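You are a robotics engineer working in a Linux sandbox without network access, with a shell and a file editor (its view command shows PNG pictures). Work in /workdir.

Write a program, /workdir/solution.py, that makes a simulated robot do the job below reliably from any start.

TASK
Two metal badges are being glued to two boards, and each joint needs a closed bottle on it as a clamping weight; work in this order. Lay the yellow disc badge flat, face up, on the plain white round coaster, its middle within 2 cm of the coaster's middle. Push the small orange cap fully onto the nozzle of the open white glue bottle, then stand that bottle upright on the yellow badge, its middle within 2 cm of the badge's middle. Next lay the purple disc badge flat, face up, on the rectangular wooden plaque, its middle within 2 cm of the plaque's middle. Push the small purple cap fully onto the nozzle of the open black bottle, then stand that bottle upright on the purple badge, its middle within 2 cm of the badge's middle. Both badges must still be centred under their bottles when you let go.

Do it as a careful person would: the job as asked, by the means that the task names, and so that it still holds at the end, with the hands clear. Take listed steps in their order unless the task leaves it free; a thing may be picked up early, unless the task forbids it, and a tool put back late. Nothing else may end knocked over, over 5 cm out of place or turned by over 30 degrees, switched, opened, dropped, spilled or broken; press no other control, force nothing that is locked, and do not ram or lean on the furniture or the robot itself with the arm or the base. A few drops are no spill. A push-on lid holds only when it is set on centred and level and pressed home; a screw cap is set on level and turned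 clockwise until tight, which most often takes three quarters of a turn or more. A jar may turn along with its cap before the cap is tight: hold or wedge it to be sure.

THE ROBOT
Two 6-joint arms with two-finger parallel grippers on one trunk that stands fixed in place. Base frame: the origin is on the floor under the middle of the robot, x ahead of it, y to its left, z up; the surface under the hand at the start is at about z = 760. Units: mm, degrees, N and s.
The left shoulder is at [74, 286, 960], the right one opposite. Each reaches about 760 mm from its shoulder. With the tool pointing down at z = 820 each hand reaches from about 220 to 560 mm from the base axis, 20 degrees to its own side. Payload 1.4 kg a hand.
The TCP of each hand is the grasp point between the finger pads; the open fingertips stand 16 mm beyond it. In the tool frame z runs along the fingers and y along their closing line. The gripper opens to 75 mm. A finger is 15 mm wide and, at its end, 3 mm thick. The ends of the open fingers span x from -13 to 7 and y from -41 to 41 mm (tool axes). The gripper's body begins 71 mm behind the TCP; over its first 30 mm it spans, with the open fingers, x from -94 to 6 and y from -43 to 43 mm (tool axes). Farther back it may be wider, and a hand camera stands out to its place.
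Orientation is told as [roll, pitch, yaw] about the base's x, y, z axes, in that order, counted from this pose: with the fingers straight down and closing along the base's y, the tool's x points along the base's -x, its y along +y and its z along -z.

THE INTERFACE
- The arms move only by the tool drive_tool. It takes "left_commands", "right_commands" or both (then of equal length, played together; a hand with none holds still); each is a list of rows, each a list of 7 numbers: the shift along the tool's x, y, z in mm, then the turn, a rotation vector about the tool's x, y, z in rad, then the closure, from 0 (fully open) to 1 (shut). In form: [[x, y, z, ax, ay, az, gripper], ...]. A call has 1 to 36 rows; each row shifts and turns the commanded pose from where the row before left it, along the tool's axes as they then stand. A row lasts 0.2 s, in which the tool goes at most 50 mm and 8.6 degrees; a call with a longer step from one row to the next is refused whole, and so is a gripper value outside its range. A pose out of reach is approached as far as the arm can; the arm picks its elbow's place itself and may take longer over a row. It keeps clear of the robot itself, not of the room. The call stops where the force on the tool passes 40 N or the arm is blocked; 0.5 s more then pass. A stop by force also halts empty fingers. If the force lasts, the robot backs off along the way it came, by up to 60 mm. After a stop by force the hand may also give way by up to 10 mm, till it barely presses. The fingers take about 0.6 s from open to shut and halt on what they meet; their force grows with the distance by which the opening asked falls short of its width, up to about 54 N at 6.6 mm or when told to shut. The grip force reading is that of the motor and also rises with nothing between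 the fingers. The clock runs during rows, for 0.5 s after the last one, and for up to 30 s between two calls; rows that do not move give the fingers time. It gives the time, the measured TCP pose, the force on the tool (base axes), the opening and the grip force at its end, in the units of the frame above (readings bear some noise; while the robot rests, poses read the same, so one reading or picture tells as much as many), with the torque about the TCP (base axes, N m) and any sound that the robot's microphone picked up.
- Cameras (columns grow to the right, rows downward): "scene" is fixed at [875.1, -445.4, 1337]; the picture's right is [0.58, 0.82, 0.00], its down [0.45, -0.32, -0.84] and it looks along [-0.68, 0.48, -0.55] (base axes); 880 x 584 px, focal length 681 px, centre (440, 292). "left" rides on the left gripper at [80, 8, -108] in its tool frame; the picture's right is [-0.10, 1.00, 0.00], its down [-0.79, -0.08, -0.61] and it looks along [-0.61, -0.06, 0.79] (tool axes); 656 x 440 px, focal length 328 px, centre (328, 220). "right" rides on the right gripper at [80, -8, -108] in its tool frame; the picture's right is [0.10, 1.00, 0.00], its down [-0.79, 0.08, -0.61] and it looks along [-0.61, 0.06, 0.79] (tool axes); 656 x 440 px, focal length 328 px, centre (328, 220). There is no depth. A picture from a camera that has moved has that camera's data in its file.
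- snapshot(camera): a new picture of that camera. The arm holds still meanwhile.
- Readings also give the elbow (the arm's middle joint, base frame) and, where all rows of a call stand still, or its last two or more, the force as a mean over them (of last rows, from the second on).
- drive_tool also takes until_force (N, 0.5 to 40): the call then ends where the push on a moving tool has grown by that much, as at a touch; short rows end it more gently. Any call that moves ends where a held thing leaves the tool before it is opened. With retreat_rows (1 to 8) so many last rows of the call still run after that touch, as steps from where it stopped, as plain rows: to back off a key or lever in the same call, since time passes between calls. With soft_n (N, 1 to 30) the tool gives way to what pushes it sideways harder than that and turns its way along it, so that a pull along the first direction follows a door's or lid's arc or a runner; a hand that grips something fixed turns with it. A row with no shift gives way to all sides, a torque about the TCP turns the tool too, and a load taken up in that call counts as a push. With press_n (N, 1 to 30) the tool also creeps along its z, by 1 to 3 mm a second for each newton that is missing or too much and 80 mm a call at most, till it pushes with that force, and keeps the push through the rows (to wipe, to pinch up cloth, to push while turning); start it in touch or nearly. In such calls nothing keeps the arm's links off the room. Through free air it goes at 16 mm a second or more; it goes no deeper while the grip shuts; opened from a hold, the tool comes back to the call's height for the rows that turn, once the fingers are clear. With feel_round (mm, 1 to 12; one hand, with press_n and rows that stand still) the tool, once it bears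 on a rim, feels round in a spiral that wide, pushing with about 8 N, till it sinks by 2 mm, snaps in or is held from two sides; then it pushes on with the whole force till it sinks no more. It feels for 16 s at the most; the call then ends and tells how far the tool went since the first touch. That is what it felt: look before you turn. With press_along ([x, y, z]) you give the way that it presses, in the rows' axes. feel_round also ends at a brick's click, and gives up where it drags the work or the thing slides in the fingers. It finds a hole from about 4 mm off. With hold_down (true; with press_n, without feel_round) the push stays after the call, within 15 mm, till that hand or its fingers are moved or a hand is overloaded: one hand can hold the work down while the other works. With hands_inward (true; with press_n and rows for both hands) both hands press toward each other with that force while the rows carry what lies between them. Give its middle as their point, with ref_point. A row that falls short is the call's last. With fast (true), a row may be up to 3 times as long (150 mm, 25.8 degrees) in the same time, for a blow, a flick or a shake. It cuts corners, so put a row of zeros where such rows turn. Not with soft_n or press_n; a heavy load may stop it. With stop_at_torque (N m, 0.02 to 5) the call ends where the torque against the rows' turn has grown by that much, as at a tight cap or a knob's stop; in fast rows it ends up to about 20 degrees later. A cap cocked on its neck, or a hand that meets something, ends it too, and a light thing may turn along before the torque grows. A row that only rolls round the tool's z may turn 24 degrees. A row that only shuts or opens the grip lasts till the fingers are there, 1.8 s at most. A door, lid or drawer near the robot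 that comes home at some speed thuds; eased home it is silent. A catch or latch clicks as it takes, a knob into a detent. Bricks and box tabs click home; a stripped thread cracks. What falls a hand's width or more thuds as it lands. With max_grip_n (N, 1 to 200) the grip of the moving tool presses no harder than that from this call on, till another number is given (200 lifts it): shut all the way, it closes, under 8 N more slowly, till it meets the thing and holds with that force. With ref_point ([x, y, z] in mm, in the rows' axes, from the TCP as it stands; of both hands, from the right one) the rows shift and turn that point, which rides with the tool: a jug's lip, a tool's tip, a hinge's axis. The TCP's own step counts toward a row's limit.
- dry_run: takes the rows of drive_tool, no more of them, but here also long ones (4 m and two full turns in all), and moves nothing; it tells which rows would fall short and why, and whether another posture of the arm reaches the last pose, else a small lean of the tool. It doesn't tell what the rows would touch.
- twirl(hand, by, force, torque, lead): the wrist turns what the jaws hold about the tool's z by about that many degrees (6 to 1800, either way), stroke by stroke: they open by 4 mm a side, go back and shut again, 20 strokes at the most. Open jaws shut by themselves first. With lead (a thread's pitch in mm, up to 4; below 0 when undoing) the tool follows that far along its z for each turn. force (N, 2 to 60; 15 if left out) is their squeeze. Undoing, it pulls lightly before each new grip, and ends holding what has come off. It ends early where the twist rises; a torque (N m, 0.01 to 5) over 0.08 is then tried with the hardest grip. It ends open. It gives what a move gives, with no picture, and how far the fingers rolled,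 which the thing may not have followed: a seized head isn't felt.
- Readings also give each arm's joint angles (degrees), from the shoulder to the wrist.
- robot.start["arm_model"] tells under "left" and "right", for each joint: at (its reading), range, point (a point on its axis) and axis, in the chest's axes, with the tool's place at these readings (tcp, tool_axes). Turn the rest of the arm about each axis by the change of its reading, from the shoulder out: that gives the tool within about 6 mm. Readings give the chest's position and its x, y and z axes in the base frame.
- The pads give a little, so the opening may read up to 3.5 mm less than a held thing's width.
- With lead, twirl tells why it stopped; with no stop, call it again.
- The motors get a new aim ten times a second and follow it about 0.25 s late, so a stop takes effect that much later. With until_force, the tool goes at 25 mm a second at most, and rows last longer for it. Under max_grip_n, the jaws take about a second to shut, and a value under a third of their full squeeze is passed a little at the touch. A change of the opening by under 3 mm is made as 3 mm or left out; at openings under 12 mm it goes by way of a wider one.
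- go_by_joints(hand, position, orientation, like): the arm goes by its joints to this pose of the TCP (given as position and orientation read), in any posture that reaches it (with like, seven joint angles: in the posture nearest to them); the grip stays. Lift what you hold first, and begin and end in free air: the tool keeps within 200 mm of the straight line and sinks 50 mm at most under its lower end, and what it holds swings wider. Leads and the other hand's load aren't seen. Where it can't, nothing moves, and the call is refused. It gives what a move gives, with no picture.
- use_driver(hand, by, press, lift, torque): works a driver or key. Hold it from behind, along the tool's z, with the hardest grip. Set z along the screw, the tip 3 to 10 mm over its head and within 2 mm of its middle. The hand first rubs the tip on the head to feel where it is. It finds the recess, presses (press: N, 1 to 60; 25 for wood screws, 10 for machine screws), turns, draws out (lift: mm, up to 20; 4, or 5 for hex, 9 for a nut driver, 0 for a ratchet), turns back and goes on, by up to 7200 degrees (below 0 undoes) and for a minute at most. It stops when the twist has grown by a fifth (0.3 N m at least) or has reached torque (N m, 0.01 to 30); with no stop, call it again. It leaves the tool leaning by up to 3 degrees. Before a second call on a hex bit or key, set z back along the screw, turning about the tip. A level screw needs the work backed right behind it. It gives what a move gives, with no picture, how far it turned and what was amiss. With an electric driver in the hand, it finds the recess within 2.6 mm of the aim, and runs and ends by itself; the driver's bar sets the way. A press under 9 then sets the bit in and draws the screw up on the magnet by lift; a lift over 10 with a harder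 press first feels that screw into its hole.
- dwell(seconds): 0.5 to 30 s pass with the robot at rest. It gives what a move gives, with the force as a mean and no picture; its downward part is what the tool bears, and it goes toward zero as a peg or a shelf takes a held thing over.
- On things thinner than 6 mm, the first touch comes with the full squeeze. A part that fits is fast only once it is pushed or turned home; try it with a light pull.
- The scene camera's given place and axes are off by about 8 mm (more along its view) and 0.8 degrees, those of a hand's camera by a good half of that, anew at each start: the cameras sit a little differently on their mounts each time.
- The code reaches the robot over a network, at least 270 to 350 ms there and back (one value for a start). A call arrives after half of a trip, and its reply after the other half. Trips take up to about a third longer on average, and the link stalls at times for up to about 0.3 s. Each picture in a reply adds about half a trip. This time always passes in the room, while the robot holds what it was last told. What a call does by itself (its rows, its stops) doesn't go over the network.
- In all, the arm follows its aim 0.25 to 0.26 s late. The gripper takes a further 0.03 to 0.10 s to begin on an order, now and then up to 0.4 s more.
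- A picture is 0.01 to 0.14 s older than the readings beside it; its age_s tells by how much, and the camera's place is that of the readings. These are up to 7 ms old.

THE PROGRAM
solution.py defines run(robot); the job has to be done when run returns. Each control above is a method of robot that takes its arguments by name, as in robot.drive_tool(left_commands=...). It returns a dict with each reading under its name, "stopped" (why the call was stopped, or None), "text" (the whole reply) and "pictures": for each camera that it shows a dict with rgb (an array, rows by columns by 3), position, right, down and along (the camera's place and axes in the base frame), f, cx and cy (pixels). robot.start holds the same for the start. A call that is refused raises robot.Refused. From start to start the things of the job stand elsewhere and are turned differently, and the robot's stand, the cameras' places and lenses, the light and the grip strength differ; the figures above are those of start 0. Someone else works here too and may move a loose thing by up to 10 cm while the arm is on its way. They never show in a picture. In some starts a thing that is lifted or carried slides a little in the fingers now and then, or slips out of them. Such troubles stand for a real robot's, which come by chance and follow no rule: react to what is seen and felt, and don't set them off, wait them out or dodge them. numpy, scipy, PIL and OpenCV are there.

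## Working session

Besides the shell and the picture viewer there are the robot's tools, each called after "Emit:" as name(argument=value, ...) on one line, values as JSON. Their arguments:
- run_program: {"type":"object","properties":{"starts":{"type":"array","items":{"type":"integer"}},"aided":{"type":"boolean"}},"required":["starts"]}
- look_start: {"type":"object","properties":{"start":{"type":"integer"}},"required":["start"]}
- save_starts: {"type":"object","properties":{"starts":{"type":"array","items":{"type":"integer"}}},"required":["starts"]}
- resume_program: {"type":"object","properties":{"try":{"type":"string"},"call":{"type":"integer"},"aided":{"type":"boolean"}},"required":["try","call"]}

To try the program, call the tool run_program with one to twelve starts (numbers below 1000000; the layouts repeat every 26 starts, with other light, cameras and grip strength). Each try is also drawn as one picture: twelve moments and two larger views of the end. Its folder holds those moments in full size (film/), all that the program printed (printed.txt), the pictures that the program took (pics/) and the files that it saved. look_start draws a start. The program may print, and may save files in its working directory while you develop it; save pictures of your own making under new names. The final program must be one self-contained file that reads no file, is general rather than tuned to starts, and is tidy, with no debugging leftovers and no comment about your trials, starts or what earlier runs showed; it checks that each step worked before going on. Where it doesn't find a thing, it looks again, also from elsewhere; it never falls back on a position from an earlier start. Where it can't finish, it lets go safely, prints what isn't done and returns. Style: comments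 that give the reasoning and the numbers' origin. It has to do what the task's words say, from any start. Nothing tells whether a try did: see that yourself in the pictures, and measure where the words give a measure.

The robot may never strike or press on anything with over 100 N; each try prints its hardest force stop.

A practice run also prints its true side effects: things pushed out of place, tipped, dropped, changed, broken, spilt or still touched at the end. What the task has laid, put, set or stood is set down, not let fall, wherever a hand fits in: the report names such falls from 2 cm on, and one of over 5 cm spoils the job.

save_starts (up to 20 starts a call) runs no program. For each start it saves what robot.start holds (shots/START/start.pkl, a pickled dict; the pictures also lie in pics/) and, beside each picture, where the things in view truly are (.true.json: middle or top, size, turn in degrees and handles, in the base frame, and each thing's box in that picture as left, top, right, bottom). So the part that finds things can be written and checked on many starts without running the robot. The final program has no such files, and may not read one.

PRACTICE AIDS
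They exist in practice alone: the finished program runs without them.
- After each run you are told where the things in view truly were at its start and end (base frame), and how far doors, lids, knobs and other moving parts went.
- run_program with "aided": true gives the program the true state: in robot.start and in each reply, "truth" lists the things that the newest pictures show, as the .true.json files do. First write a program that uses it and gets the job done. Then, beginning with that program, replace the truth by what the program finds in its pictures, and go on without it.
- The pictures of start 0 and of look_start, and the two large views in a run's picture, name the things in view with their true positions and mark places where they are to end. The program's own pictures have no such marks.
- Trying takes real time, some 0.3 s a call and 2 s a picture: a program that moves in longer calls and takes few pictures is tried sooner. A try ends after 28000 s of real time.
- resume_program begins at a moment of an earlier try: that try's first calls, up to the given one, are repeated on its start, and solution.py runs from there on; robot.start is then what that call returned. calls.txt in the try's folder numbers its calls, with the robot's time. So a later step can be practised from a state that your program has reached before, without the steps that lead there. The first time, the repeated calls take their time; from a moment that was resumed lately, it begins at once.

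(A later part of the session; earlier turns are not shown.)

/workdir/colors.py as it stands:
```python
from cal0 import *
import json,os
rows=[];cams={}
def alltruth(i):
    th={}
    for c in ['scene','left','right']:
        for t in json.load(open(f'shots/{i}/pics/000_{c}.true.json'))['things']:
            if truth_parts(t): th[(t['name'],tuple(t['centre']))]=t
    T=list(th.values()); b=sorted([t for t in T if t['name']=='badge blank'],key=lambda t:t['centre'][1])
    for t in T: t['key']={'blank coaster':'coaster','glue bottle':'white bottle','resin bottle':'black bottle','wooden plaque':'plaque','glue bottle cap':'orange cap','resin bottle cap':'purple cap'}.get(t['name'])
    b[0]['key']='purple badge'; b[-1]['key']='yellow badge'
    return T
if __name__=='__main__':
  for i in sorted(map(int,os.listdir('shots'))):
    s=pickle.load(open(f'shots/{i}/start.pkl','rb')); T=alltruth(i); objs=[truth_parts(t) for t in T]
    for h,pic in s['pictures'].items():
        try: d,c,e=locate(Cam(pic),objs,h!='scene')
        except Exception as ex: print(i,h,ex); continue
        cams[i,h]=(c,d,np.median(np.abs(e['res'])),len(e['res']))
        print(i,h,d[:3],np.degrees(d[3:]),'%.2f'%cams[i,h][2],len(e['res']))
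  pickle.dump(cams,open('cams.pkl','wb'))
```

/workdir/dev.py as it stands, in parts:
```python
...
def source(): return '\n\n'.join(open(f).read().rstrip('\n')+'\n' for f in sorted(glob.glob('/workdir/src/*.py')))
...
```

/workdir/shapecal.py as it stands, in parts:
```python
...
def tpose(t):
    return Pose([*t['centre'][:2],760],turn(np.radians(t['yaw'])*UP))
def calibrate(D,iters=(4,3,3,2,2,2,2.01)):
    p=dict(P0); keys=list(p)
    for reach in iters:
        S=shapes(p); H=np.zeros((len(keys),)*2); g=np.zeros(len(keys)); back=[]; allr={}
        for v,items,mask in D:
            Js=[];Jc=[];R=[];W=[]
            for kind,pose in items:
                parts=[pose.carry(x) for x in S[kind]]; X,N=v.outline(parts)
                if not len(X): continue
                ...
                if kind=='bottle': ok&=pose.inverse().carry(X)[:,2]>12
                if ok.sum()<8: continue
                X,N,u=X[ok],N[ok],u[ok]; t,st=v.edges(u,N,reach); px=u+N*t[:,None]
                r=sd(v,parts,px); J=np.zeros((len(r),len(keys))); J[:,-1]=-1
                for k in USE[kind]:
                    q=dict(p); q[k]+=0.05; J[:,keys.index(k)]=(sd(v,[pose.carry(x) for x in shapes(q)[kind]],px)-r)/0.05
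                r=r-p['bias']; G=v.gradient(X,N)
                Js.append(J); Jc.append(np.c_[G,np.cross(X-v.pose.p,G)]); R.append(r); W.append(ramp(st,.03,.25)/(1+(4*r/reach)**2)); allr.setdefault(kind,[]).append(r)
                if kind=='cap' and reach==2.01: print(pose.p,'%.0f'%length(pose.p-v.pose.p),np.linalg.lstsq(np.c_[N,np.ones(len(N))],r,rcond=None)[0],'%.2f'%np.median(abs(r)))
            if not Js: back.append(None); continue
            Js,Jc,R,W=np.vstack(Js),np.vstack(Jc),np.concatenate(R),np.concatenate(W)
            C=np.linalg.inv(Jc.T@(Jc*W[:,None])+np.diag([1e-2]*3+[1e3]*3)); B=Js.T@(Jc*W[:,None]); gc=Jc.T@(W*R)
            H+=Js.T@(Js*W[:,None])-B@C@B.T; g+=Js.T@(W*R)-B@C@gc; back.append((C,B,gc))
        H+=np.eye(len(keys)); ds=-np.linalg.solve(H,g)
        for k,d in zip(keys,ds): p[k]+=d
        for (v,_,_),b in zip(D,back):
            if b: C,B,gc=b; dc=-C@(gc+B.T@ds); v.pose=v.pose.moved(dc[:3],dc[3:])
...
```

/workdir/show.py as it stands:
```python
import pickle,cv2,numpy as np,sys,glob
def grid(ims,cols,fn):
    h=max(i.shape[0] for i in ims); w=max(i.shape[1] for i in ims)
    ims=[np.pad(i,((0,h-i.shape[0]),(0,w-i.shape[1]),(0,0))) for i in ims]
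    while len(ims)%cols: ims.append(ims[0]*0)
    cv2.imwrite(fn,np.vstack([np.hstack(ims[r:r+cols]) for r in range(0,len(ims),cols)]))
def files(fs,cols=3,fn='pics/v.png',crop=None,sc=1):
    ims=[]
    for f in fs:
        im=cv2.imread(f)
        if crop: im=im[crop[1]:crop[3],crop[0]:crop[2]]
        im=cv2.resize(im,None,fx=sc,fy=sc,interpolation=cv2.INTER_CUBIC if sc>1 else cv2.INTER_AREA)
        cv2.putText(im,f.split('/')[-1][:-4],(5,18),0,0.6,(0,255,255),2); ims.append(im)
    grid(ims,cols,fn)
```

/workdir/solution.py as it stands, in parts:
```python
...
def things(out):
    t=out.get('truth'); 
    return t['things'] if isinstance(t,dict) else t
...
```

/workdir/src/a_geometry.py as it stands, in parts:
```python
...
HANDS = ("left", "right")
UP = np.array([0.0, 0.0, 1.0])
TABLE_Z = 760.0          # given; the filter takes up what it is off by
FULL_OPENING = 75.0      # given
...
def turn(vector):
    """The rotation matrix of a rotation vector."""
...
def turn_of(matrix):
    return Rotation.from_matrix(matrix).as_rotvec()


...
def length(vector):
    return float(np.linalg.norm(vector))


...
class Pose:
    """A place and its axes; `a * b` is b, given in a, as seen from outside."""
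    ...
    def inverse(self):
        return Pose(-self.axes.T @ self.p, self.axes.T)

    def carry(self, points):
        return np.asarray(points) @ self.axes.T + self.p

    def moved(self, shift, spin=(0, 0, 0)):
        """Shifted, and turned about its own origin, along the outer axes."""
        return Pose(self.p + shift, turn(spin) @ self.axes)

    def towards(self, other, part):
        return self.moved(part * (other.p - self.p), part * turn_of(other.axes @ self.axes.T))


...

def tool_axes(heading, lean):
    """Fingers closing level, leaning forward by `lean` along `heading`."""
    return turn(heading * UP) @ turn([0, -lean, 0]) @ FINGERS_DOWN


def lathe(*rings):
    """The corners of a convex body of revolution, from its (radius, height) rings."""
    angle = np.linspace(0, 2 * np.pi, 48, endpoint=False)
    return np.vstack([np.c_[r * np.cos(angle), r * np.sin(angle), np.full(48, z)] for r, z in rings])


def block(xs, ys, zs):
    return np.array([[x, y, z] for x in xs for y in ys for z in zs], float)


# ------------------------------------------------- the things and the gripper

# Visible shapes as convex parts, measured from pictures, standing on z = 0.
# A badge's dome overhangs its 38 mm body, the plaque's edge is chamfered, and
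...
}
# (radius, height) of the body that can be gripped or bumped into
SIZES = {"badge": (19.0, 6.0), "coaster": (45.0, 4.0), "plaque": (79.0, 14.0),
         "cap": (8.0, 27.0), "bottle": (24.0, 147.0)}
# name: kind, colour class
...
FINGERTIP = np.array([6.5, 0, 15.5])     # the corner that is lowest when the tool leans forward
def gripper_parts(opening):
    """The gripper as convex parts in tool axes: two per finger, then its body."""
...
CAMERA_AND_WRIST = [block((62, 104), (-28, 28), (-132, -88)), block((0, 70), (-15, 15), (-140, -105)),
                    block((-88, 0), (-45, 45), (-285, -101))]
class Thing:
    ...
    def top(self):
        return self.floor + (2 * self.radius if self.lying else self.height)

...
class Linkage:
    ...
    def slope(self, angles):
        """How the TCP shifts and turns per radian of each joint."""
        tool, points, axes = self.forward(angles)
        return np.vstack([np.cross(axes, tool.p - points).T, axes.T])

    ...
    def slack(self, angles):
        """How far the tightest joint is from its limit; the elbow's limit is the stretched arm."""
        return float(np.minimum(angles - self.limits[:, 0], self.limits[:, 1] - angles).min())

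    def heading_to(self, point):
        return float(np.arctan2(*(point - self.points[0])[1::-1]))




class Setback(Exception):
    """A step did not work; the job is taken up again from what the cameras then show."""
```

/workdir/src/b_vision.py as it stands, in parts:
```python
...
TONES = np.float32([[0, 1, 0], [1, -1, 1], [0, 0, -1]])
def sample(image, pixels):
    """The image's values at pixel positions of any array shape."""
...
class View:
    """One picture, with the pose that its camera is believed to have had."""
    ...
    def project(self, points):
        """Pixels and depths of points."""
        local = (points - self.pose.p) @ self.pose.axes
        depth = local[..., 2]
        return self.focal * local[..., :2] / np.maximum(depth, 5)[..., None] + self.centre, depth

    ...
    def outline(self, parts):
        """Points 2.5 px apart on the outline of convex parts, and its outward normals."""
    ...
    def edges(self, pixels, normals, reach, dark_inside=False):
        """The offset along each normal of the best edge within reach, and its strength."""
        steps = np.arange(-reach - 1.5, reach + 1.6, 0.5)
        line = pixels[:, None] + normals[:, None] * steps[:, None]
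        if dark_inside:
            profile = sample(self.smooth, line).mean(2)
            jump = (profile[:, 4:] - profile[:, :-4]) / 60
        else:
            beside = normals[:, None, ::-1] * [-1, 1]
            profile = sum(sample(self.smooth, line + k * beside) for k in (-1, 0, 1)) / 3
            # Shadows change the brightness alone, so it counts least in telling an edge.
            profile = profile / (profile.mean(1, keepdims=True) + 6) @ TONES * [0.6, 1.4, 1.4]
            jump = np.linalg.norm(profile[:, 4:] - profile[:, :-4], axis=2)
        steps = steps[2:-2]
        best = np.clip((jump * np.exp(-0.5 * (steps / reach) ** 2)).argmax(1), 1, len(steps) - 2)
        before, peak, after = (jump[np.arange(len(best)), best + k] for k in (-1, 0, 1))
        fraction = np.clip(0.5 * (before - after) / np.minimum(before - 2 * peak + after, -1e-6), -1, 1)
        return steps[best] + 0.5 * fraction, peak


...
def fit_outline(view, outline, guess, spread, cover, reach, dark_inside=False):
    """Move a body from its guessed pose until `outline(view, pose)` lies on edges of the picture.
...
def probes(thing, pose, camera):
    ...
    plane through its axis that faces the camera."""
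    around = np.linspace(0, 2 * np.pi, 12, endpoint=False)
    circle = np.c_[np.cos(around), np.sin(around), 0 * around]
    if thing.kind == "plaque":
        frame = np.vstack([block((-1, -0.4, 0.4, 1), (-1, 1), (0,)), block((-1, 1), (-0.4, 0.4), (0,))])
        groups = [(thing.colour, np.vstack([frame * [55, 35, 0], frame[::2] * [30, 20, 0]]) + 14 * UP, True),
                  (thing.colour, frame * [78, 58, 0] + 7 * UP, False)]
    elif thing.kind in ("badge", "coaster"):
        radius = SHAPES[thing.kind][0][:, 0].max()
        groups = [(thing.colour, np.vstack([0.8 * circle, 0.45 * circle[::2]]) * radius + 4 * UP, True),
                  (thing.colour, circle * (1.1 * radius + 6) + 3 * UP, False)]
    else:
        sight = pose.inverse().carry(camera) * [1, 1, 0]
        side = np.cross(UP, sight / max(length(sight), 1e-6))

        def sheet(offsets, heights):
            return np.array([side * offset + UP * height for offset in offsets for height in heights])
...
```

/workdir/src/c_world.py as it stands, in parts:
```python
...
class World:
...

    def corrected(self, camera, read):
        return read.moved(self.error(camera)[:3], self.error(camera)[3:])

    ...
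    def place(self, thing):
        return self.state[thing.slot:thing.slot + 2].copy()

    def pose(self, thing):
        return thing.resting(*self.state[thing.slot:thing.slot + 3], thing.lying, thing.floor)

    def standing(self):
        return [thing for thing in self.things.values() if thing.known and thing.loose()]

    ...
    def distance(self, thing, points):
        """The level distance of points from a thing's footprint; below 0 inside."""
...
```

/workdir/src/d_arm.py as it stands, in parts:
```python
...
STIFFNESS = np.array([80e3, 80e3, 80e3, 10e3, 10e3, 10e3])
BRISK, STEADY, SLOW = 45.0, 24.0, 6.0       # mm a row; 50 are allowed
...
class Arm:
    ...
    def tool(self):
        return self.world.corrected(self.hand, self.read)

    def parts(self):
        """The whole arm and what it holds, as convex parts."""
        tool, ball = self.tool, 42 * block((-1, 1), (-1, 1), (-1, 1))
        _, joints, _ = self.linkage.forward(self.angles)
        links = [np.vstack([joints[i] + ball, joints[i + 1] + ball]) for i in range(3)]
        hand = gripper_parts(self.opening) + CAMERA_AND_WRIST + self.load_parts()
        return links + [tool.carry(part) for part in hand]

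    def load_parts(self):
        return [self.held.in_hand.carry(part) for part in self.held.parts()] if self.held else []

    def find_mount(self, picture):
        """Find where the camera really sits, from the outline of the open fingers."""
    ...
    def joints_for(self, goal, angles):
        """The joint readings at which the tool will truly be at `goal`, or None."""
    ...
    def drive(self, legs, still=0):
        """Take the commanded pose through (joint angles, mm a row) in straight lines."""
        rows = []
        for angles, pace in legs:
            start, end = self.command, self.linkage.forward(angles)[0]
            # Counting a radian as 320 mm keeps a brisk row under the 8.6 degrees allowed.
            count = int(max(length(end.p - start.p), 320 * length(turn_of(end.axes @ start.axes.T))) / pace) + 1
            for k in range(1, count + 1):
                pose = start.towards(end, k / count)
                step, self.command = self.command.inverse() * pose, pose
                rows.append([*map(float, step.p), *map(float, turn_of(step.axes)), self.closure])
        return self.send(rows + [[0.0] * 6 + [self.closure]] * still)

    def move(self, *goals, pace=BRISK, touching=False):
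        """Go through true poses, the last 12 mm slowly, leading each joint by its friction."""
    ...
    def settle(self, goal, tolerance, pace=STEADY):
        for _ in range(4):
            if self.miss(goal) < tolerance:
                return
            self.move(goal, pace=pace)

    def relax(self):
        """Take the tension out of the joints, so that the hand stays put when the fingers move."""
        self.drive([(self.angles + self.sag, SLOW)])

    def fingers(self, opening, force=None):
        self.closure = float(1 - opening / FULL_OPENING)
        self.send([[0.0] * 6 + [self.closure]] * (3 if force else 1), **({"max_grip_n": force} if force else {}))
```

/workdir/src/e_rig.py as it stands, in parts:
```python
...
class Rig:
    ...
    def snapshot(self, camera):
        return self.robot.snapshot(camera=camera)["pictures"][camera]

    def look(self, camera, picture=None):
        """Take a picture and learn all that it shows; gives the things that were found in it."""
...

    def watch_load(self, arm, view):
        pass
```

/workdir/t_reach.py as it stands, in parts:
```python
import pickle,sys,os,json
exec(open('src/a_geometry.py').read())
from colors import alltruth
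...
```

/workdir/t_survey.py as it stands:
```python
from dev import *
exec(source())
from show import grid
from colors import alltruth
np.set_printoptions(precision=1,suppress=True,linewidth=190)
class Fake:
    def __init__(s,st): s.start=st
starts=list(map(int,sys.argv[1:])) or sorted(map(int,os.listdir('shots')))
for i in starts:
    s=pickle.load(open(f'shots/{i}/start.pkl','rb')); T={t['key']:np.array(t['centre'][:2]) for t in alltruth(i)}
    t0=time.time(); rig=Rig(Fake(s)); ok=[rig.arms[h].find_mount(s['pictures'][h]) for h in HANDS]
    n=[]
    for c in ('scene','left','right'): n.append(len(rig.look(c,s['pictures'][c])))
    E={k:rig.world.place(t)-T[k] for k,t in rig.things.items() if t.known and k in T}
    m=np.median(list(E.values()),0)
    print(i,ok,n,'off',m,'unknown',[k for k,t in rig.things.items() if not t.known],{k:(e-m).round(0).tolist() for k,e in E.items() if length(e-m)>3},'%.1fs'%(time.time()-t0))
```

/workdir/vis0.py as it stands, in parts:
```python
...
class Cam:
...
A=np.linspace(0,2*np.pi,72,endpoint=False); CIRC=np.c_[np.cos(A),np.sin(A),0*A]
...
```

```bash
cd /workdir; python3 - <<'E'
s=open('shapecal.py').read()
s=s.replace("if kind=='cap' and reach==2.01: print(pose.p,'%.0f'%length(pose.p-v.pose.p),np.linalg.lstsq(np.c_[N,np.ones(len(N))],r,rcond=None)[0],'%.2f'%np.median(abs(r)))",
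"if kind=='badge' and reach==2.01 and ok.all() and length(pose.p-v.pose.p)<500:\n                    A=np.c_[G[:,:2],np.linalg.norm(G[:,:2],axis=1)]; x=np.linalg.lstsq(A,r,rcond=None)[0]; print(pose.p,'%.0f'%length(pose.p-v.pose.p),x,'%.2f %.2f'%(np.median(abs(r)),np.median(abs(r-A@x))))")
open('shapecal.py','w').write(s)
E
time python3 shapecal.py | awk 'NR>6' | tail -50
```

```text
[360. 270. 760.] 395 [ 0.01  0.15 -0.5 ] 0.43 0.16
[350. -20. 760.] 495 [ 0.03 -0.    0.31] 0.26 0.06
[ 400. -120.  760.] 423 [0.18 0.   0.19] 0.15 0.06
[400. -70. 760.] 420 [0.11 0.06 0.14] 0.05 0.06
[410. 220. 760.] 413 [-0.51  0.07 -1.43] 1.21 0.22
[400. -70. 760.] 471 [-0.02 -0.13  0.08] 0.06 0.04
[ 400. -120.  760.] 404 [0.11 0.04 0.14] 0.12 0.05
[410. 170. 760.] 408 [ 0.19 -0.41 -0.89] 1.20 0.68
[ 400. -120.  760.] 480 [ 0.05 -0.04  0.13] 0.11 0.06
[400. -70. 760.] 425 [0.1  0.06 0.17] 0.14 0.08
[360. 170. 760.] 496 [ 0.26 -0.23 -0.6 ] 0.66 0.43
[ 350. -120.  760.] 406 [0.23 0.03 0.17] 0.14 0.06
[360. 170. 760.] 392 [ 0.16 -0.24 -0.52] 0.71 0.47
[ 350. -120.  760.] 479 [ 0.05 -0.02  0.19] 0.16 0.04
[410. 170. 760.] 498 [ 0.29  0.12 -1.11] 1.21 0.35
[ 400. -120.  760.] 421 [0.1  0.07 0.14] 0.10 0.05
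[360. 170. 760.] 472 [ 0.29  0.17 -0.63] 0.71 0.37
[ 350. -120.  760.] 396 [0.15 0.03 0.18] 0.15 0.04
[360. 170. 760.] 395 [ 0.07  0.03 -0.61] 0.70 0.19
[ 350. -120.  760.] 476 [-0.03 -0.08  0.23] 0.17 0.05
[400. -70. 760.] 427 [0.07 0.04 0.08] 0.07 0.06
[410. 220. 760.] 418 [ 0.58  0.62 -0.72] 0.80 0.28
[400. -70. 760.] 465 [ 0.01 -0.03  0.22] 0.17 0.06
[360. 270. 760.] 394 [-0.15 -0.02 -0.84] 0.71 0.25
[350. -20. 760.] 499 [0.02 0.   0.26] 0.19 0.06
[360. 220. 760.] 484 [ 0.28 -0.03 -0.93] 0.74 0.23
[350. -70. 760.] 399 [0.12 0.14 0.17] 0.15 0.06
[360. 220. 760.] 383 [ 0.01 -0.03 -0.74] 0.71 0.18
[350. -70. 760.] 490 [-0.02  0.11  0.27] 0.23 0.09
[310. 120. 760.] 453 [ 0.35  0.29 -0.9 ] 0.81 0.30
[ 300. -170.  760.] 394 [0.12 0.01 0.19] 0.18 0.05
[310. 120. 760.] 371 [ 0.16  0.1  -0.66] 0.91 0.43
[ 300. -170.  760.] 484 [0.11 0.13 0.25] 0.23 0.06
[350. -20. 760.] 402 [0.22 0.01 0.19] 0.16 0.04
[360. 270. 760.] 384 [ 0.13  0.06 -0.89] 0.87 0.26
[350. -20. 760.] 470 [0.04 0.02 0.16] 0.15 0.05
[360. 170. 760.] 484 [ 0.38  0.1  -0.82] 0.71 0.31
[ 350. -120.  760.] 406 [0.17 0.04 0.24] 0.20 0.05
[360. 170. 760.] 394 [ 0.01  0.23 -1.29] 1.21 0.17
[ 350. -120.  760.] 482 [-0.02 -0.05  0.17] 0.15 0.06
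[ 350. -120.  760.] 471 [0.07 0.1  0.2 ] 0.14 0.07
[360. 170. 760.] 375 [ 0.45  0.32 -0.64] 0.79 0.46
[ 350. -120.  760.] 488 [0.22 0.11 0.09] 0.12 0.04
[ 350. -120.  760.] 319 [-0.26  1.85  0.53] 0.40 0.44
[ 350. -120.  760.] 273 [-0.08  1.42  0.61] 0.31 0.55
[360. 170. 760.] 442 [-0.1  -1.16 -0.77] 0.82 0.67
[360. 170. 760.] 368 [ 0.35 -1.14 -0.47] 0.93 0.39
[360. 170. 760.] 294 [ 0.45 -0.72  0.03] 0.43 0.82
2.01 {'br': 21.15, 'bz': 4.32, 'bd': 4.71, 'cr': 45.1, 'cz': 4.0, 'pa': 64.2, 'pb': 44.42, 'pz': 12.86, 'kr': 7.5, 'kz': 26.97, 'k0': 0.67, 'r': 23.99, 'sz': 99.64, 'cor': 10.75, 'co0': 114.52, 'co1': 121.96, 'nr': 5.39, 'nz': 129.42, 'tr': 1.78, 'tz': 143.69, 'bias': 0.2} {'badge': 0.29, 'coaster': 0.1, 'bottle': 0.17, 'plaque': 0.12, 'cap': 0.14}
sd {'br': 0.04, 'bz': 0.06, 'bd': 1.0, 'cr': 0.04, 'cz': 1.0, 'pa': 0.05, 'pb': 0.05, 'pz': 0.05, 'kr': 0.04, 'kz': 0.09, 'k0': 0.1, 'r': 0.04, 'sz': 0.09, 'cor': 0.06, 'co0': 0.17, 'co1': 0.11, 'nr': 0.09, 'nz': 0.44, 'tr': 0.1, 'tz': 0.18, 'bias': 0.03}
real	0m26.433s
user	0m25.635s
sys	0m0.754s
```

```bash
cd /workdir; cat > t_prof.py <<'E'
from shapecal import *
import matplotlib; matplotlib.use('Agg'); import matplotlib.pyplot as plt
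E
python3 -c "import matplotlib" 2>&1; cat > t_prof.py <<'E'
from shapecal import *
cams=pickle.load(open('cams.pkl','rb'))
def prof(pic,c,t):
    v=View(pic,Pose(c.p,c.R)); v.smooth=pic['rgb'].astype(np.float32)
    X,N=v.outline([tpose(t).carry(lathe((21.3,4.3)))]); u=v.project(X)[0]
    st=np.arange(-5,5.1,1); line=u[:,None]+N[:,None]*st[:,None]
    print(t['key'],'%.0f'%length(tpose(t).p-c.p)); print(sample(v.smooth,line).mean(0).T.round(0))
for i in (4,8):
  for key in ('yellow badge','purple badge'):
    prof(pickle.load(open(f'shots/{i}/start.pkl','rb'))['pictures']['left'],cams[i,'left'][0],[t for t in alltruth(i) if t['key']==key][0])
for i,h,pic,last,d,e in pickle.load(open('runs/005_start4/cal.pkl','rb')):
    if i in (10,12): prof(pic,vis0.Cam(pic).moved(d),[t for t in alltruth(4) if t['key']=='yellow badge'][0])
E
python3 t_prof.py
```

```text
Traceback (most recent call last):
  File "<string>", line 1, in <module>
    import matplotlib
ModuleNotFoundError: No module named 'matplotlib'
yellow badge 392
[[161. 160. 161. 162. 162. 145. 125. 123. 125. 127. 129.]
 [124. 124. 125. 126. 126. 108.  87.  85.  87.  88.  89.]
 [ 26.  26.  27.  31.  38.  37.  32.  39.  44.  45.  46.]]
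purple badge 481
[[120. 120. 119. 119. 121. 133. 140. 144. 145. 146. 148.]
 [ 74.  74.  74.  75.  77.  90.  98. 102. 103. 103. 105.]
 [135. 135. 134. 131. 119. 103.  79.  62.  55.  54.  54.]]
yellow badge 379
[[195. 195. 194. 194. 189. 176. 161. 154. 155. 157. 160.]
 [150. 150. 150. 150. 145. 131. 115. 108. 108. 110. 111.]
 [ 29.  29.  31.  35.  41.  44.  43.  46.  51.  53.  54.]]
purple badge 465
[[143. 143. 143. 144. 149. 159. 168. 172. 174. 176. 177.]
 [ 89.  89.  90.  91.  97. 108. 118. 122. 124. 125. 126.]
 [151. 151. 150. 145. 136. 119.  98.  78.  66.  63.  62.]]
yellow badge 167
[[147. 147. 147. 146. 144. 129. 113.  95.  96.  97. 100.]
 [115. 115. 115. 114. 113.  98.  82.  64.  65.  66.  68.]
 [ 38.  38.  38.  39.  42.  35.  31.  25.  30.  33.  34.]]
yellow badge 180
[[146. 145. 145. 140. 129. 124. 120. 113. 106. 106. 107.]
 [113. 112. 112. 108.  97.  91.  87.  80.  73.  73.  74.]
 [ 25.  25.  27.  28.  25.  27.  31.  33.  32.  35.  37.]]
```

```bash
cd /workdir; sed -i "s/if kind=='badge' and reach==2.01/if kind=='badge' and reach==2.02/; s/iters=(4,3,3,2,2,2,2.01)/iters=(4,3,2,2,2)/" shapecal.py
for v in "40) @ TONES * [0.9, 1.4, 1.4]" "60) @ TONES * [1.3, 1.6, 1.4]" "60) @ TONES * [1.5, 1.2, 1.0]"; do python3 - "$v" <<'E'
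import sys,re
b=open('src/b_vision.py').read()
b=re.sub(r"keepdims=True\) \+ .*",lambda m:"keepdims=True) + "+sys.argv[1],b)
open('src/b_vision.py','w').write(b)
E
echo "$v"; python3 shapecal.py | tail -2 | head -1; done
```

```text
40) @ TONES * [0.9, 1.4, 1.4]
2 {'br': 21.41, 'bz': 4.18, 'bd': 4.82, 'cr': 45.2, 'cz': 4.0, 'pa': 64.38, 'pb': 44.6, 'pz': 12.75, 'kr': 7.65, 'kz': 26.93, 'k0': 0.46, 'r': 24.1, 'sz': 99.57, 'cor': 10.85, 'co0': 114.36, 'co1': 122.01, 'nr': 5.51, 'nz': 129.37, 'tr': 1.91, 'tz': 143.67, 'bias': 0.06} {'badge': 0.13, 'coaster': 0.08, 'bottle': 0.16, 'plaque': 0.11, 'cap': 0.13}
60) @ TONES * [1.3, 1.6, 1.4]
2 {'br': 21.46, 'bz': 4.18, 'bd': 4.82, 'cr': 45.19, 'cz': 4.0, 'pa': 64.41, 'pb': 44.63, 'pz': 12.7, 'kr': 7.67, 'kz': 26.93, 'k0': 0.37, 'r': 24.11, 'sz': 99.54, 'cor': 10.86, 'co0': 114.3, 'co1': 122.04, 'nr': 5.51, 'nz': 129.48, 'tr': 1.94, 'tz': 143.65, 'bias': 0.03} {'badge': 0.1, 'coaster': 0.07, 'bottle': 0.17, 'plaque': 0.11, 'cap': 0.13}
60) @ TONES * [1.5, 1.2, 1.0]
2 {'br': 21.49, 'bz': 4.16, 'bd': 4.82, 'cr': 45.18, 'cz': 4.0, 'pa': 64.43, 'pb': 44.65, 'pz': 12.68, 'kr': 7.68, 'kz': 26.95, 'k0': 0.29, 'r': 24.12, 'sz': 99.54, 'cor': 10.86, 'co0': 114.25, 'co1': 122.06, 'nr': 5.49, 'nz': 129.59, 'tr': 1.94, 'tz': 143.67, 'bias': 0.01} {'badge': 0.09, 'coaster': 0.07, 'bottle': 0.18, 'plaque': 0.11, 'cap': 0.14}
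```

```bash
cd /workdir; python3 - <<'E'
import re
b=open('src/b_vision.py').read()
b=re.sub(r"keepdims=True\) \+ .*",lambda m:"keepdims=True) + 60) @ TONES * [1.3, 1.6, 1.4]",b)
b=b.replace("            # Shadows change the brightness alone, so it counts least in telling an edge.\n","            # Contrast is taken relative to the line's mean; the 60 keeps dark channels' noise down.\n")
b=b.replace('''radius = SHAPES[thing.kind][0][:, 0].max()''','''radius = SHAPES[thing.kind][0][0, 0]''')
open('src/b_vision.py','w').write(b)
a=open('src/a_geometry.py').read()
old=a[a.index('# Visible shapes'):a.index('# (radius, height) of the body')]
new='''# Shapes as convex parts, measured from pictures, standing on z = 0.  Of the flat
# things only the top face has a clear edge; a badge's overhangs its 38 mm body.
# A bottle is a body with a shoulder, a collar and a tapering nozzle.
COLLAR_Z, NOZZLE_Z = 122.0, 144.0
CAP = lathe((7.7, 0.3), (7.7, 27))
BOTTLE = [lathe((24.1, 0), (24.1, 99.5), (10.9, 114.3)), lathe((10.9, 114.3), (10.9, COLLAR_Z))]
NOZZLE = lathe((5.5, COLLAR_Z), (5.5, 129.5), (1.9, NOZZLE_Z))
SHAPES = {
    "badge": [lathe((21.5, 4.2), (8, 5.8))],
    "coaster": [lathe((45.2, 4))],
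    "plaque": [block((-64.4, 64.4), (-44.6, 44.6), (12.7,))],
    "cap": [CAP],
    "bottle": BOTTLE + [NOZZLE],
}
'''
a=a.replace(old,new).replace('"bottle": (24.0, 147.0)','"bottle": (24.0, 149.0)')
open('src/a_geometry.py','w').write(a)
E
python3 t_survey.py | cut -c1-220
```

```text
0 [np.True_, np.True_] [8, 7, 7] off [-1.7  2.2] unknown [] {} 1.0s
1 [np.True_, np.True_] [8, 3, 4] off [-0.2 -2.2] unknown [] {} 0.9s
2 [np.True_, np.True_] [8, 7, 7] off [-2.   0.9] unknown [] {} 1.1s
3 [np.True_, np.True_] [8, 7, 7] off [-1.   1.7] unknown [] {} 1.2s
4 [np.True_, np.True_] [8, 7, 7] off [-1.7  1.1] unknown [] {} 1.1s
5 [np.True_, np.True_] [8, 8, 7] off [0.5 2.7] unknown [] {} 1.1s
6 [np.True_, np.True_] [8, 7, 7] off [-0.8 -5. ] unknown [] {} 1.1s
7 [np.True_, np.True_] [8, 7, 7] off [ 0.4 -1.2] unknown [] {} 1.1s
8 [np.True_, np.True_] [8, 7, 7] off [-4.6 -1.2] unknown [] {} 1.0s
9 [np.True_, np.True_] [8, 7, 8] off [0.2 0.1] unknown [] {} 1.2s
10 [np.True_, np.True_] [8, 8, 7] off [3.8 1.6] unknown [] {} 1.1s
11 [np.True_, np.True_] [8, 8, 8] off [-0.9  1.2] unknown [] {} 1.0s
12 [np.True_, np.True_] [8, 3, 4] off [1.5 4.4] unknown [] {} 0.9s
13 [np.True_, np.True_] [8, 3, 8] off [-0.2 -2.9] unknown [] {} 0.8s
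14 [np.True_, np.True_] [7, 7, 8] off [0.1 2.2] unknown [] {} 0.9s
15 [np.True_, np.True_] [7, 7, 8] off [3.9 1.6] unknown [] {} 0.9s
16 [np.True_, np.True_] [8, 7, 7] off [0.9 3.8] unknown [] {} 0.8s
17 [np.True_, np.True_] [8, 2, 6] off [-4.9  1.9] unknown [] {} 0.7s
18 [np.True_, np.True_] [8, 7, 7] off [1.4 1.4] unknown [] {} 0.8s
19 [np.True_, np.True_] [8, 4, 6] off [ 0.4 -0.8] unknown [] {} 0.9s
20 [np.True_, np.True_] [8, 7, 7] off [-5.1 -0.2] unknown [] {} 0.9s
21 [np.True_, np.True_] [8, 7, 7] off [0.4 2.8] unknown [] {} 1.0s
22 [np.True_, np.True_] [8, 8, 1] off [ 0.8 -1.5] unknown [] {} 1.0s
23 [np.True_, np.True_] [7, 7, 7] off [4.1 2.1] unknown [] {} 0.8s
24 [np.True_, np.True_] [8, 7, 8] off [ 2.5 -4.6] unknown [] {} 0.9s
25 [np.True_, np.True_] [8, 7, 8] off [-0.2  6.9] unknown [] {} 0.8s
26 [np.True_, np.True_] [8, 8, 7] off [1.3 1.4] unknown [] {} 0.8s
27 [np.True_, np.True_] [8, 4, 4] off [-3.9  3.3] unknown [] {} 0.9s
28 [np.True_, np.True_] [8, 3, 8] off [-0.4 -5.2] unknown [] {} 0.9s
29 [np.True_, np.True_] [8, 7, 7] off [-5.3  3.7] unknown [] {} 1.0s
30 [np.True_, np.True_] [8, 7, 7] off [1.4 1.8] unknown [] {'white bottle': [10.0, 9.0]} 1.2s
31 [np.True_, np.True_] [8, 7, 7] off [1.8 4.1] unknown [] {} 0.8s
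32 [np.True_, np.True_] [8, 6, 7] off [-1.  -1.6] unknown [] {} 1.1s
33 [np.True_, np.True_] [8, 7, 7] off [-5.6 -5.3] unknown [] {'black bottle': [3.0, 1.0]} 0.8s
34 [np.True_, np.True_] [8, 7, 7] off [-2.8 -1.9] unknown [] {} 0.8s
35 [np.True_, np.True_] [8, 7, 7] off [ 5.7 -2.1] unknown [] {} 0.9s
36 [np.True_, np.True_] [7, 8, 7] off [2.1 2.9] unknown [] {} 0.9s
37 [np.True_, np.True_] [8, 7, 1] off [-0.2  0.8] unknown [] {} 0.8s
38 [np.True_, np.True_] [7, 3, 4] off [4.1 4. ] unknown ['white bottle'] {} 0.7s
39 [np.True_, np.True_] [8, 7, 8] off [-1.7  4.2] unknown [] {} 1.1s
1000 [np.True_, np.True_] [8, 3, 5] off [-0.1  1.9] unknown [] {} 1.1s
5001 [np.True_, np.True_] [8, 7, 7] off [0.1 6.9] unknown [] {} 1.1s
77777 [np.True_, np.True_] [8, 8, 8] off [ 0.1 -1.8] unknown [] {} 1.1s
123456 [np.True_, np.True_] [8, 7, 7] off [ 0.4 -3.1] unknown [] {} 1.2s
400000 [np.True_, np.True_] [5, 7, 8] off [-1.6 -1.4] unknown [] {} 1.3s
999999 [np.True_, np.True_] [8, 3, 8] off [ 0.8 -3.1] unknown [] {} 1.0s
```

```bash
cd /workdir; python3 - <<'E'
e=open('src/e_rig.py').read()
e=e[:e.index('    def watch_load')]+'''    def watch_load(self, arm, view):
        """Follow a held thing in the fingers; the view's pose is in tool axes here."""
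        thing = arm.held
        fit = fit_outline(view, thing.outline, thing.in_hand, np.array([3, 0.5, 3, 0.01, 0.06, 0.01]), view.robot, 5.0)
        arm.last_fit = fit

    def clearance(self, tool, points, spared):
        """The gap between points that ride with the tool and the things that stand about."""
        points = tool.carry(points)
        return min([100.0] + [np.hypot(np.maximum(self.world.distance(thing, points), 0),
                                       np.maximum(points[:, 2] - thing.top(), 0)).min()
                              for thing in self.world.standing() if thing not in spared])

    def rate(self, arm, poses, points, spared):
        """What speaks against working at these poses, in mm of missing room; None if it can't be done."""
        room = min(self.clearance(pose, points, spared) for pose in poses)
        if room < 5:
            return None
        cost, angles = max(0, 25 - room), arm.linkage.rest
        for pose in poses:
            angles = arm.joints_for(pose, angles)
            if angles is None or arm.linkage.slack(angles) < np.radians(5) or angles[2] < np.radians(22):
                return None
        return cost + 20 * max(0, np.radians(45) - angles[2])

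    def best_heading(self, arm, spot, poses_for, points, spared):
        """(cost, heading) of the best way for an arm to face a spot, or None."""
        best = None
        for swing in np.radians([0, 12, -12, 24, -24, 36, -36, 50, -50, 65, -65, 80, -80]):
            if best and best[0] < 10 * abs(swing):
                break
            heading = arm.linkage.heading_to(spot) + swing
            cost = self.rate(arm, poses_for(heading), points, spared)
            if cost is not None and (best is None or cost + 10 * abs(swing) < best[0]):
                best = (cost + 10 * abs(swing), heading)
        return best

    def travel(self, arm, goal, spared=()):
        """Go to a pose on the lowest route that keeps clear of everything."""
        start, points = arm.tool, surface_points(arm.hand_parts())
        need = min(25, self.clearance(start, points, spared), self.clearance(goal, points, spared)) - 3
        routes = [[goal]] + [[start.moved((z - start.p[2]) * UP), goal.moved((z - goal.p[2]) * UP), goal]
                             for z in np.arange(max(start.p[2], goal.p[2]), TABLE_Z + 330, 25)]
        for route in routes:
            poses = [a.towards(b, part) for a, b in zip([start] + route, route)
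                     for part in np.linspace(0, 1, 3 + int(length(b.p - a.p) / 20))[1:]]
            if all(self.clearance(pose, points, spared) >= need for pose in poses):
                return arm.move(*route, pace=STEADY if arm.held else BRISK)
        raise Setback(f"{arm.hand} arm: no free way")

    def park(self, arm):
        """Take a hand up and out to its own side, where it hides little and is out of the way."""
        heading = np.radians(25 if arm.hand == "left" else -25)
        spot = arm.linkage.points[0] * [1, 1, 0] + 220 * level(heading) + (TABLE_Z + 270) * UP
        if length(arm.tool.p - spot) > 40:
            self.travel(arm, Pose(spot, tool_axes(heading, 0)))
'''
open('src/e_rig.py','w').write(e)
a=open('src/a_geometry.py').read()
a=a.replace('''def tool_axes(heading, lean):''','''def level(heading):
    return np.array([np.cos(heading), np.sin(heading), 0.0])


def tool_axes(heading, lean):''')
a=a.replace('''# ------------------------------------------------- the things and the gripper''','''def surface_points(parts):
    """Points spread over convex parts: along the lines between any two of their corners."""
    steps = np.linspace(0, 1, 5)[:, None, None]
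    points = []
    for part in parts:
        part = part[::4] if len(part) > 40 else part
        first, second = np.triu_indices(len(part), 1)
        points.append((part[first] * (1 - steps) + part[second] * steps).reshape(-1, 3))
    return 2 * np.unique(np.round(np.vstack(points) / 2), axis=0)


# ------------------------------------------------- the things and the gripper''')
open('src/a_geometry.py','w').write(a)
d=open('src/d_arm.py').read()
d=d.replace('''        hand = gripper_parts(self.opening) + CAMERA_AND_WRIST + self.load_parts()
        return links + [tool.carry(part) for part in hand]
''','''        return links + [tool.carry(part) for part in self.hand_parts()]

    def hand_parts(self):
        return gripper_parts(self.opening) + CAMERA_AND_WRIST + self.load_parts()
''')
d=d.replace('''    def relax(self):''','''    def press(self, goal, point, force):
        """At `goal`, bear straight down on a point with about this force.

        The wrist is so soft that merely commanding a lower pose would push along the
        line through the wrist.  So each joint is wound up by its share of the load."""
        angles = self.joints_for(goal, self.angles)
        if angles is None:
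            raise Setback(f"{self.hand} arm: out of reach")
        push = -force * UP
        torques = self.linkage.slope(angles + self.world.offsets(self.hand)).T @ np.r_[push, np.cross(point - goal.p, push)]
        self.drive([(angles + self.sag + torques / STIFFNESS, SLOW)], still=3)

    def relax(self):''')
d=d.replace('''                rows.append([*map(float, step.p), *map(float, turn_of(step.axes)), self.closure])
''','''                rows.append([*map(float, step.p), *map(float, turn_of(step.axes)), self.closure])
''')
open('src/d_arm.py','w').write(d)
c=open('src/c_world.py').read()
c=c.replace('''    def corrected(self''','''    def offsets(self, hand):
        return self.state[self.slots[hand] + 6:][:6]

    def corrected(self''')
open('src/c_world.py','w').write(c)
E
cat > src/f_job.py <<'E'
# -------------------------------------------------------------------- the job

# How each kind of thing is taken.
#   leans:   of the tool, in degrees, the best first.  A badge needs the flat of the fingertips;
#            a cap is pushed most safely with the wrist right above it (10 degrees); over a
#            bottle, the gripper's body needs 30 degrees to clear the cap.
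#   tip:     the fingertips' height over the thing's foot; on a cap they must clear the collar.
#   ahead:   how far the thing's axis is ahead of the fingertips' corner, mid-pad.
#   opening: of the fingers, on the way in and out.   force: of the grip.
#   hover:   how far back and up the hand takes its close look.
GRIPS = {
    "badge": SimpleNamespace(leans=(15, 22, 30, 38), tip=0.0, ahead=3.5, opening=70, force=20, hover=(10, 45)),
    "cap": SimpleNamespace(leans=(13, 17, 22, 28, 35), tip=7.0, ahead=4.5, opening=45, force=40, hover=(10, 50)),
    "bottle": SimpleNamespace(leans=(30, 38, 46), tip=70.0, ahead=6.0, opening=75, force=25, hover=(65, 25)),
}
# badge, board, cap, bottle, in the task's order
JOINTS = (("yellow badge", "coaster", "orange cap", "white bottle"),
          ("purple badge", "plaque", "purple cap", "black bottle"))


def in_hand_pose(kind, lean):
    """Where an upright thing is meant to be in the fingers, in tool axes."""
    axes = tool_axes(0, lean).T
    return Pose(FINGERTIP + axes @ [GRIPS[kind].ahead, 0, -GRIPS[kind].tip], axes)


def holding(in_hand, foot, heading):
    """The tool's pose at which a thing in the fingers is upright with its foot at a point."""
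    return Pose(foot, turn(heading * UP)) * in_hand.inverse()


def hovering(kind, pose, heading):
    back, up = GRIPS[kind].hover
    return pose.moved(up * UP - back * level(heading))


class Job(Rig):

    def top_of(self, thing):
        """Where the foot of what is put on a thing belongs; on a bottle, the cap's."""
        return np.r_[self.world.place(thing), thing.floor + (COLLAR_Z if thing.kind == "bottle" else thing.height)]

    def plan_end(self, arm, thing, in_hand, foot, spared):
        points = surface_points(gripper_parts(GRIPS[thing.kind].opening) + CAMERA_AND_WRIST)

        def poses(heading):
            pose = holding(in_hand, foot, heading)
            return [hovering(thing.kind, pose, heading), pose]

        return self.best_heading(arm, foot, poses, points, spared)

    def plan(self, thing, target):
        plans = []
        foot = self.world.pose(thing).p
        for arm in self.arms.values():
            for rank, lean in enumerate(GRIPS[thing.kind].leans):
                in_hand = in_hand_pose(thing.kind, np.radians(lean))
                take = self.plan_end(arm, thing, in_hand, foot, [thing])
                put = take and self.plan_end(arm, thing, in_hand, self.top_of(target), self.stack(target) + [thing])
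                if put:
                    plans.append((take[0] + put[0] + 4 * rank, arm, in_hand, take[1]))
        if not plans:
            raise Setback(f"no hand can take the {thing.name} to the {target.name}")
        return min(plans, key=lambda plan: plan[0])[1:]

    def stack(self, thing):
        """A thing and those it rests on."""
        return [thing] + [other for other in self.world.standing() if other is not thing
                          and other.top() <= thing.floor and self.world.distance(other, self.world.place(thing)) < 0]

    def see(self, arm, thing):
        before = self.world.place(thing)
        if thing not in self.look(arm.hand):
            raise Setback(f"the {thing.name} is not where it was")
        if length(self.world.place(thing) - before) > 15:
            raise Setback(f"the {thing.name} has been moved")

    def take(self, arm, thing, in_hand, heading):
        grip = GRIPS[thing.kind]

        def pose(up=0.0):
            return holding(in_hand, self.world.pose(thing).p + up * UP, heading)

        arm.fingers(grip.opening)
        self.travel(arm, hovering(thing.kind, pose(), heading))
        self.see(arm, thing)
        above = 4.0 if thing.kind == "badge" else 0.0
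        arm.move(pose(above), pace=STEADY)
        self.see(arm, thing)
        arm.settle(pose(above), 1.0)
        if above:
            self.lower(arm, pose())
        arm.relax()
        arm.fingers(0, grip.force)
        if not -4.5 < arm.opening - 2 * thing.radius < 2.5:
            arm.fingers(grip.opening)
            raise Setback(f"the fingers missed the {thing.name}")
        # The pads centre the thing and square it up; the rest stays as it was seen.
        seen = arm.tool.inverse() * self.world.pose(thing)
        lean = np.arctan2(-seen.axes[0, 2], -seen.axes[2, 2])
        thing.in_hand = Pose(seen.p * [1, 0, 1], tool_axes(0, lean).T)
        arm.held, thing.holder, thing.touched = thing, arm, True
        self.look(arm.hand)
        arm.move(arm.tool.moved(25 * UP), pace=12)
        self.look(arm.hand)

    def lower(self, arm, pose):
        """Go down to a pose and on, 2 mm at a time, until something holds the hand up."""
        for depth in (1.5, 3.5, 5.5, 7.5):
            goal = pose.moved(-depth * UP)
            arm.move(goal, pace=SLOW, touching=True)
            if arm.tool.p[2] - goal.p[2] > 1.2:
                return

    def let_go(self, arm, heading):
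        thing, grip = arm.held, GRIPS[arm.held.kind]
        foot = (arm.tool * thing.in_hand).p
        arm.relax()
        arm.fingers(min(2 * thing.radius + 16, FULL_OPENING))
        arm.held = thing.holder = None
        self.world.put(thing, foot[:2], spread=8)
        if thing.kind == "bottle":
            arm.fingers(grip.opening)
        arm.move(hovering(thing.kind, arm.tool, heading), pace=STEADY)

    def set_down(self, arm, target):
        thing = arm.held
        spared = self.stack(target)
        way = self.plan_end(arm, thing, thing.in_hand, self.top_of(target), spared)
        if way is None:
            raise Setback(f"the {target.name} is out of reach")
        heading = way[1]

        def pose(up=0.0, back=0.0):
            return holding(thing.in_hand, self.top_of(target) + up * UP - back * level(heading), heading)

        self.travel(arm, pose(22))
        self.see(arm, target)
        arm.settle(pose(6), 1.5)
        self.look(arm.hand)
        arm.settle(pose(4), 1.5)
        self.lower(arm, pose())
        self.let_go(arm, heading)
        self.look(arm.hand)

    def push_on(self, arm, bottle):
        cap = arm.held
        way = self.plan_end(arm, cap, cap.in_hand, self.top_of(bottle), [bottle])
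        if way is None:
            raise Setback(f"the {bottle.name} is out of reach")
        heading = way[1]

        def pose(up=0.0):
            return holding(cap.in_hand, self.top_of(bottle) + up * UP, heading)

        tip = NOZZLE_Z - COLLAR_Z
        self.travel(arm, pose(tip + 25))
        self.see(arm, bottle)
        arm.settle(pose(tip + 10), 1.5)
        self.see(arm, bottle)
        arm.settle(pose(tip + 4), 0.8)
        self.look(arm.hand)
        for up in (tip - 1, tip - 5, tip - 9, tip - 13, tip - 16, tip - 19, 0):
            arm.move(pose(up), pace=SLOW, touching=True)
            if arm.tool.p[2] - pose(up).p[2] > 2.5:
                break
        self.look(arm.hand)
        for force in (3, 6, 9, 12, 15, 18, 22, 26, 30, 15, 0):
            here = pose().moved((arm.tool.p[2] - pose().p[2]) * UP)
            arm.press(here, self.top_of(bottle), force)
            if force in (12, 30):
                self.snapshot(arm.hand)
        arm.relax()
        arm.fingers(35)
        arm.held = cap.holder = None
        cap.bottle, bottle.cap = bottle, cap
        arm.move(hovering("cap", arm.tool, heading), pace=STEADY)
        self.look(arm.hand)

    def bring(self, thing, target):
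        arm, in_hand, heading = self.plan(thing, target)
        for other in self.arms.values():
            if other is not arm:
                self.park(other)
        self.take(arm, thing, in_hand, heading)
        (self.push_on if thing.kind == "cap" else self.set_down)(arm, target)

    def work(self):
        pictures = self.robot.start["pictures"]
        for hand, arm in self.arms.items():
            arm.find_mount(pictures[hand])
        for camera in ("scene",) + HANDS:
            self.look(camera, pictures[camera])
        for names in JOINTS:
            badge, board, cap, bottle = (self.things[name] for name in names)
            self.bring(badge, board)
            self.bring(cap, bottle)
            self.bring(bottle, badge)
        for arm in self.arms.values():
            self.park(arm)


def run(robot):
    Job(robot).work()
E
cat > devwrap.py <<'E'
# ---- development wrapper
import pickle as _pk, traceback as _tb, time as _tm
_plain_run=run
_NAMES={'blank coaster':'coaster','glue bottle':'white bottle','resin bottle':'black bottle','wooden plaque':'plaque','glue bottle cap':'orange cap','resin bottle cap':'purple cap'}
class _Log:
    def __init__(s,robot): s.r=robot; s.start=robot.start; s.Refused=robot.Refused; s.log=[]; s.add('start',{},robot.start)
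    def add(s,name,kw,out):
        o=dict(out); o['pictures']={c:{k:v for k,v in p.items() if k!='rgb'} for c,p in out.get('pictures',{}).items()}
        s.log.append((name,kw,o))
    def __getattr__(s,name):
        def f(**kw):
            try: out=getattr(s.r,name)(**kw)
            except s.r.Refused as e: s.log.append((name,kw,{'refused':str(e),'text':''})); raise
            s.add(name,kw,out); return out
        return f
def run(robot):
    L=_Log(robot)
    try: _plain_run(L)
    except BaseException: _tb.print_exc(file=__import__('sys').stdout); raise
    finally: _pk.dump(L.log,open('log.pkl','wb'))
E
cat > build.py <<'E'
from dev import *
s=source()
if 'final' not in sys.argv: s+='\n\n'+open('devwrap.py').read()
open('solution.py','w').write(s); print(len(s.splitlines()),'lines')
E
python3 build.py
```

```text
1203 lines
```

Emit:
run_program(starts=[4], aided=true)

```text
start 4: the program crashed; ended at 0 s after 0 calls; force stops 0; side effects: none; picture: runs/007_start4/film.png
truly, at the start (base frame, mm): badge blank middle [360.0, 170.0, 763.0], turned -90.0 degrees; blank coaster middle [450.0, 130.0, 762.0], turned -90.0 degrees; glue bottle middle [450.0, 250.0, 832.0], turned -90.0 degrees; badge blank middle [350.0, -120.0, 763.0], turned -90.0 degrees; wooden plaque middle [450.0, -70.0, 767.0], turned -90.0 degrees; resin bottle middle [450.0, -210.0, 832.0], turned -90.0 degrees; resin bottle cap middle [350.0, 70.0, 773.0], turned -90.0 degrees; glue bottle cap middle [350.0, -10.0, 773.0], turned -90.0 degrees; order card middle [570.0, 360.0, 760.0], turned -86.0 degrees
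truly, at the end (base frame, mm): badge blank middle [360.0, 170.0, 763.0], turned -90.0 degrees; blank coaster middle [450.0, 130.0, 762.0], turned -90.0 degrees; glue bottle middle [450.0, 250.0, 832.0], turned -90.0 degrees; badge blank middle [350.0, -120.0, 763.0], turned -90.0 degrees; wooden plaque middle [450.0, -70.0, 767.0], turned -90.0 degrees; resin bottle middle [450.0, -210.0, 832.0], turned -90.0 degrees; resin bottle cap middle [350.0, 70.0, 773.0], turned -90.0 degrees; glue bottle cap middle [350.0, -10.0, 773.0], turned -90.0 degrees; order card middle [570.0, 360.0, 760.0], turned -86.0 degrees
Traceback (most recent call last):
  File "solution.py", line 1201, in run
    try: _plain_run(L)
         ~~~~~~~~~~^^^
  File "solution.py", line 1181, in run
    Job(robot).work()
    ~~~~~~~~~~~~~~~^^
  File "solution.py", line 1173, in work
    self.bring(badge, board)
    ~~~~~~~~~~^^^^^^^^^^^^^^
  File "solution.py", line 1161, in bring
    self.park(other)
    ~~~~~~~~~^^^^^^^
  File "solution.py", line 975, in park
    self.travel(arm, Pose(spot, tool_axes(heading, 0)))
    ~~~~~~~~~~~^^^^^^^^^^^^^^^^^^^^^^^^^^^^^^^^^^^^^^^^
  File "solution.py", line 967, in travel
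    return arm.move(*route, pace=STEADY if arm.held else BRISK)
           ~~~~~~~~^^^^^^^^^^^^^^^^^^^^^^^^^^^^^^^^^^^^^^^^^^^^
  File "solution.py", line 792, in move
    raise Setback(f"{self.hand} arm: out of reach")
<run_path>.Setback: right arm: out of reach
Traceback (most recent call last):
  File "solution.py", line 1201, in run
    try: _plain_run(L)
         ~~~~~~~~~~^^^
  File "solution.py", line 1181, in run
    Job(robot).work()
    ~~~~~~~~~~~~~~~^^
  File "solution.py", line 1173, in work
    self.bring(badge, board)
    ~~~~~~~~~~^^^^^^^^^^^^^^
  File "solution.py", line 1161, in bring
    self.park(other)
    ~~~~~~~~~^^^^^^^
  File "solution.py", line 975, in park
    self.travel(arm, Pose(spot, tool_axes(heading, 0)))
    ~~~~~~~~~~~^^^^^^^^^^^^^^^^^^^^^^^^^^^^^^^^^^^^^^^^
  File "solution.py", line 967, in travel
    return arm.move(*route, pace=STEADY if arm.held else BRISK)
           ~~~~~~~~^^^^^^^^^^^^^^^^^^^^^^^^^^^^^^^^^^^^^^^^^^^^
  File "solution.py", line 792, in move
    raise Setback(f"{self.hand} arm: out of reach")
<run_path>.Setback: right arm: out of reach
```

```bash
cd /workdir; sed -i 's/220 \* level(heading) + (TABLE_Z + 270) \* UP/250 * level(heading) + (TABLE_Z + 260) * UP/; s/Pose(spot, tool_axes(heading, 0)))/Pose(spot, tool_axes(heading, np.radians(15))))/' src/e_rig.py; python3 build.py; wc -l src/*
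```

```text
1203 lines
  247 src/a_geometry.py
  218 src/b_vision.py
  193 src/c_world.py
  171 src/d_arm.py
  142 src/e_rig.py
  204 src/f_job.py
 1175 total
```

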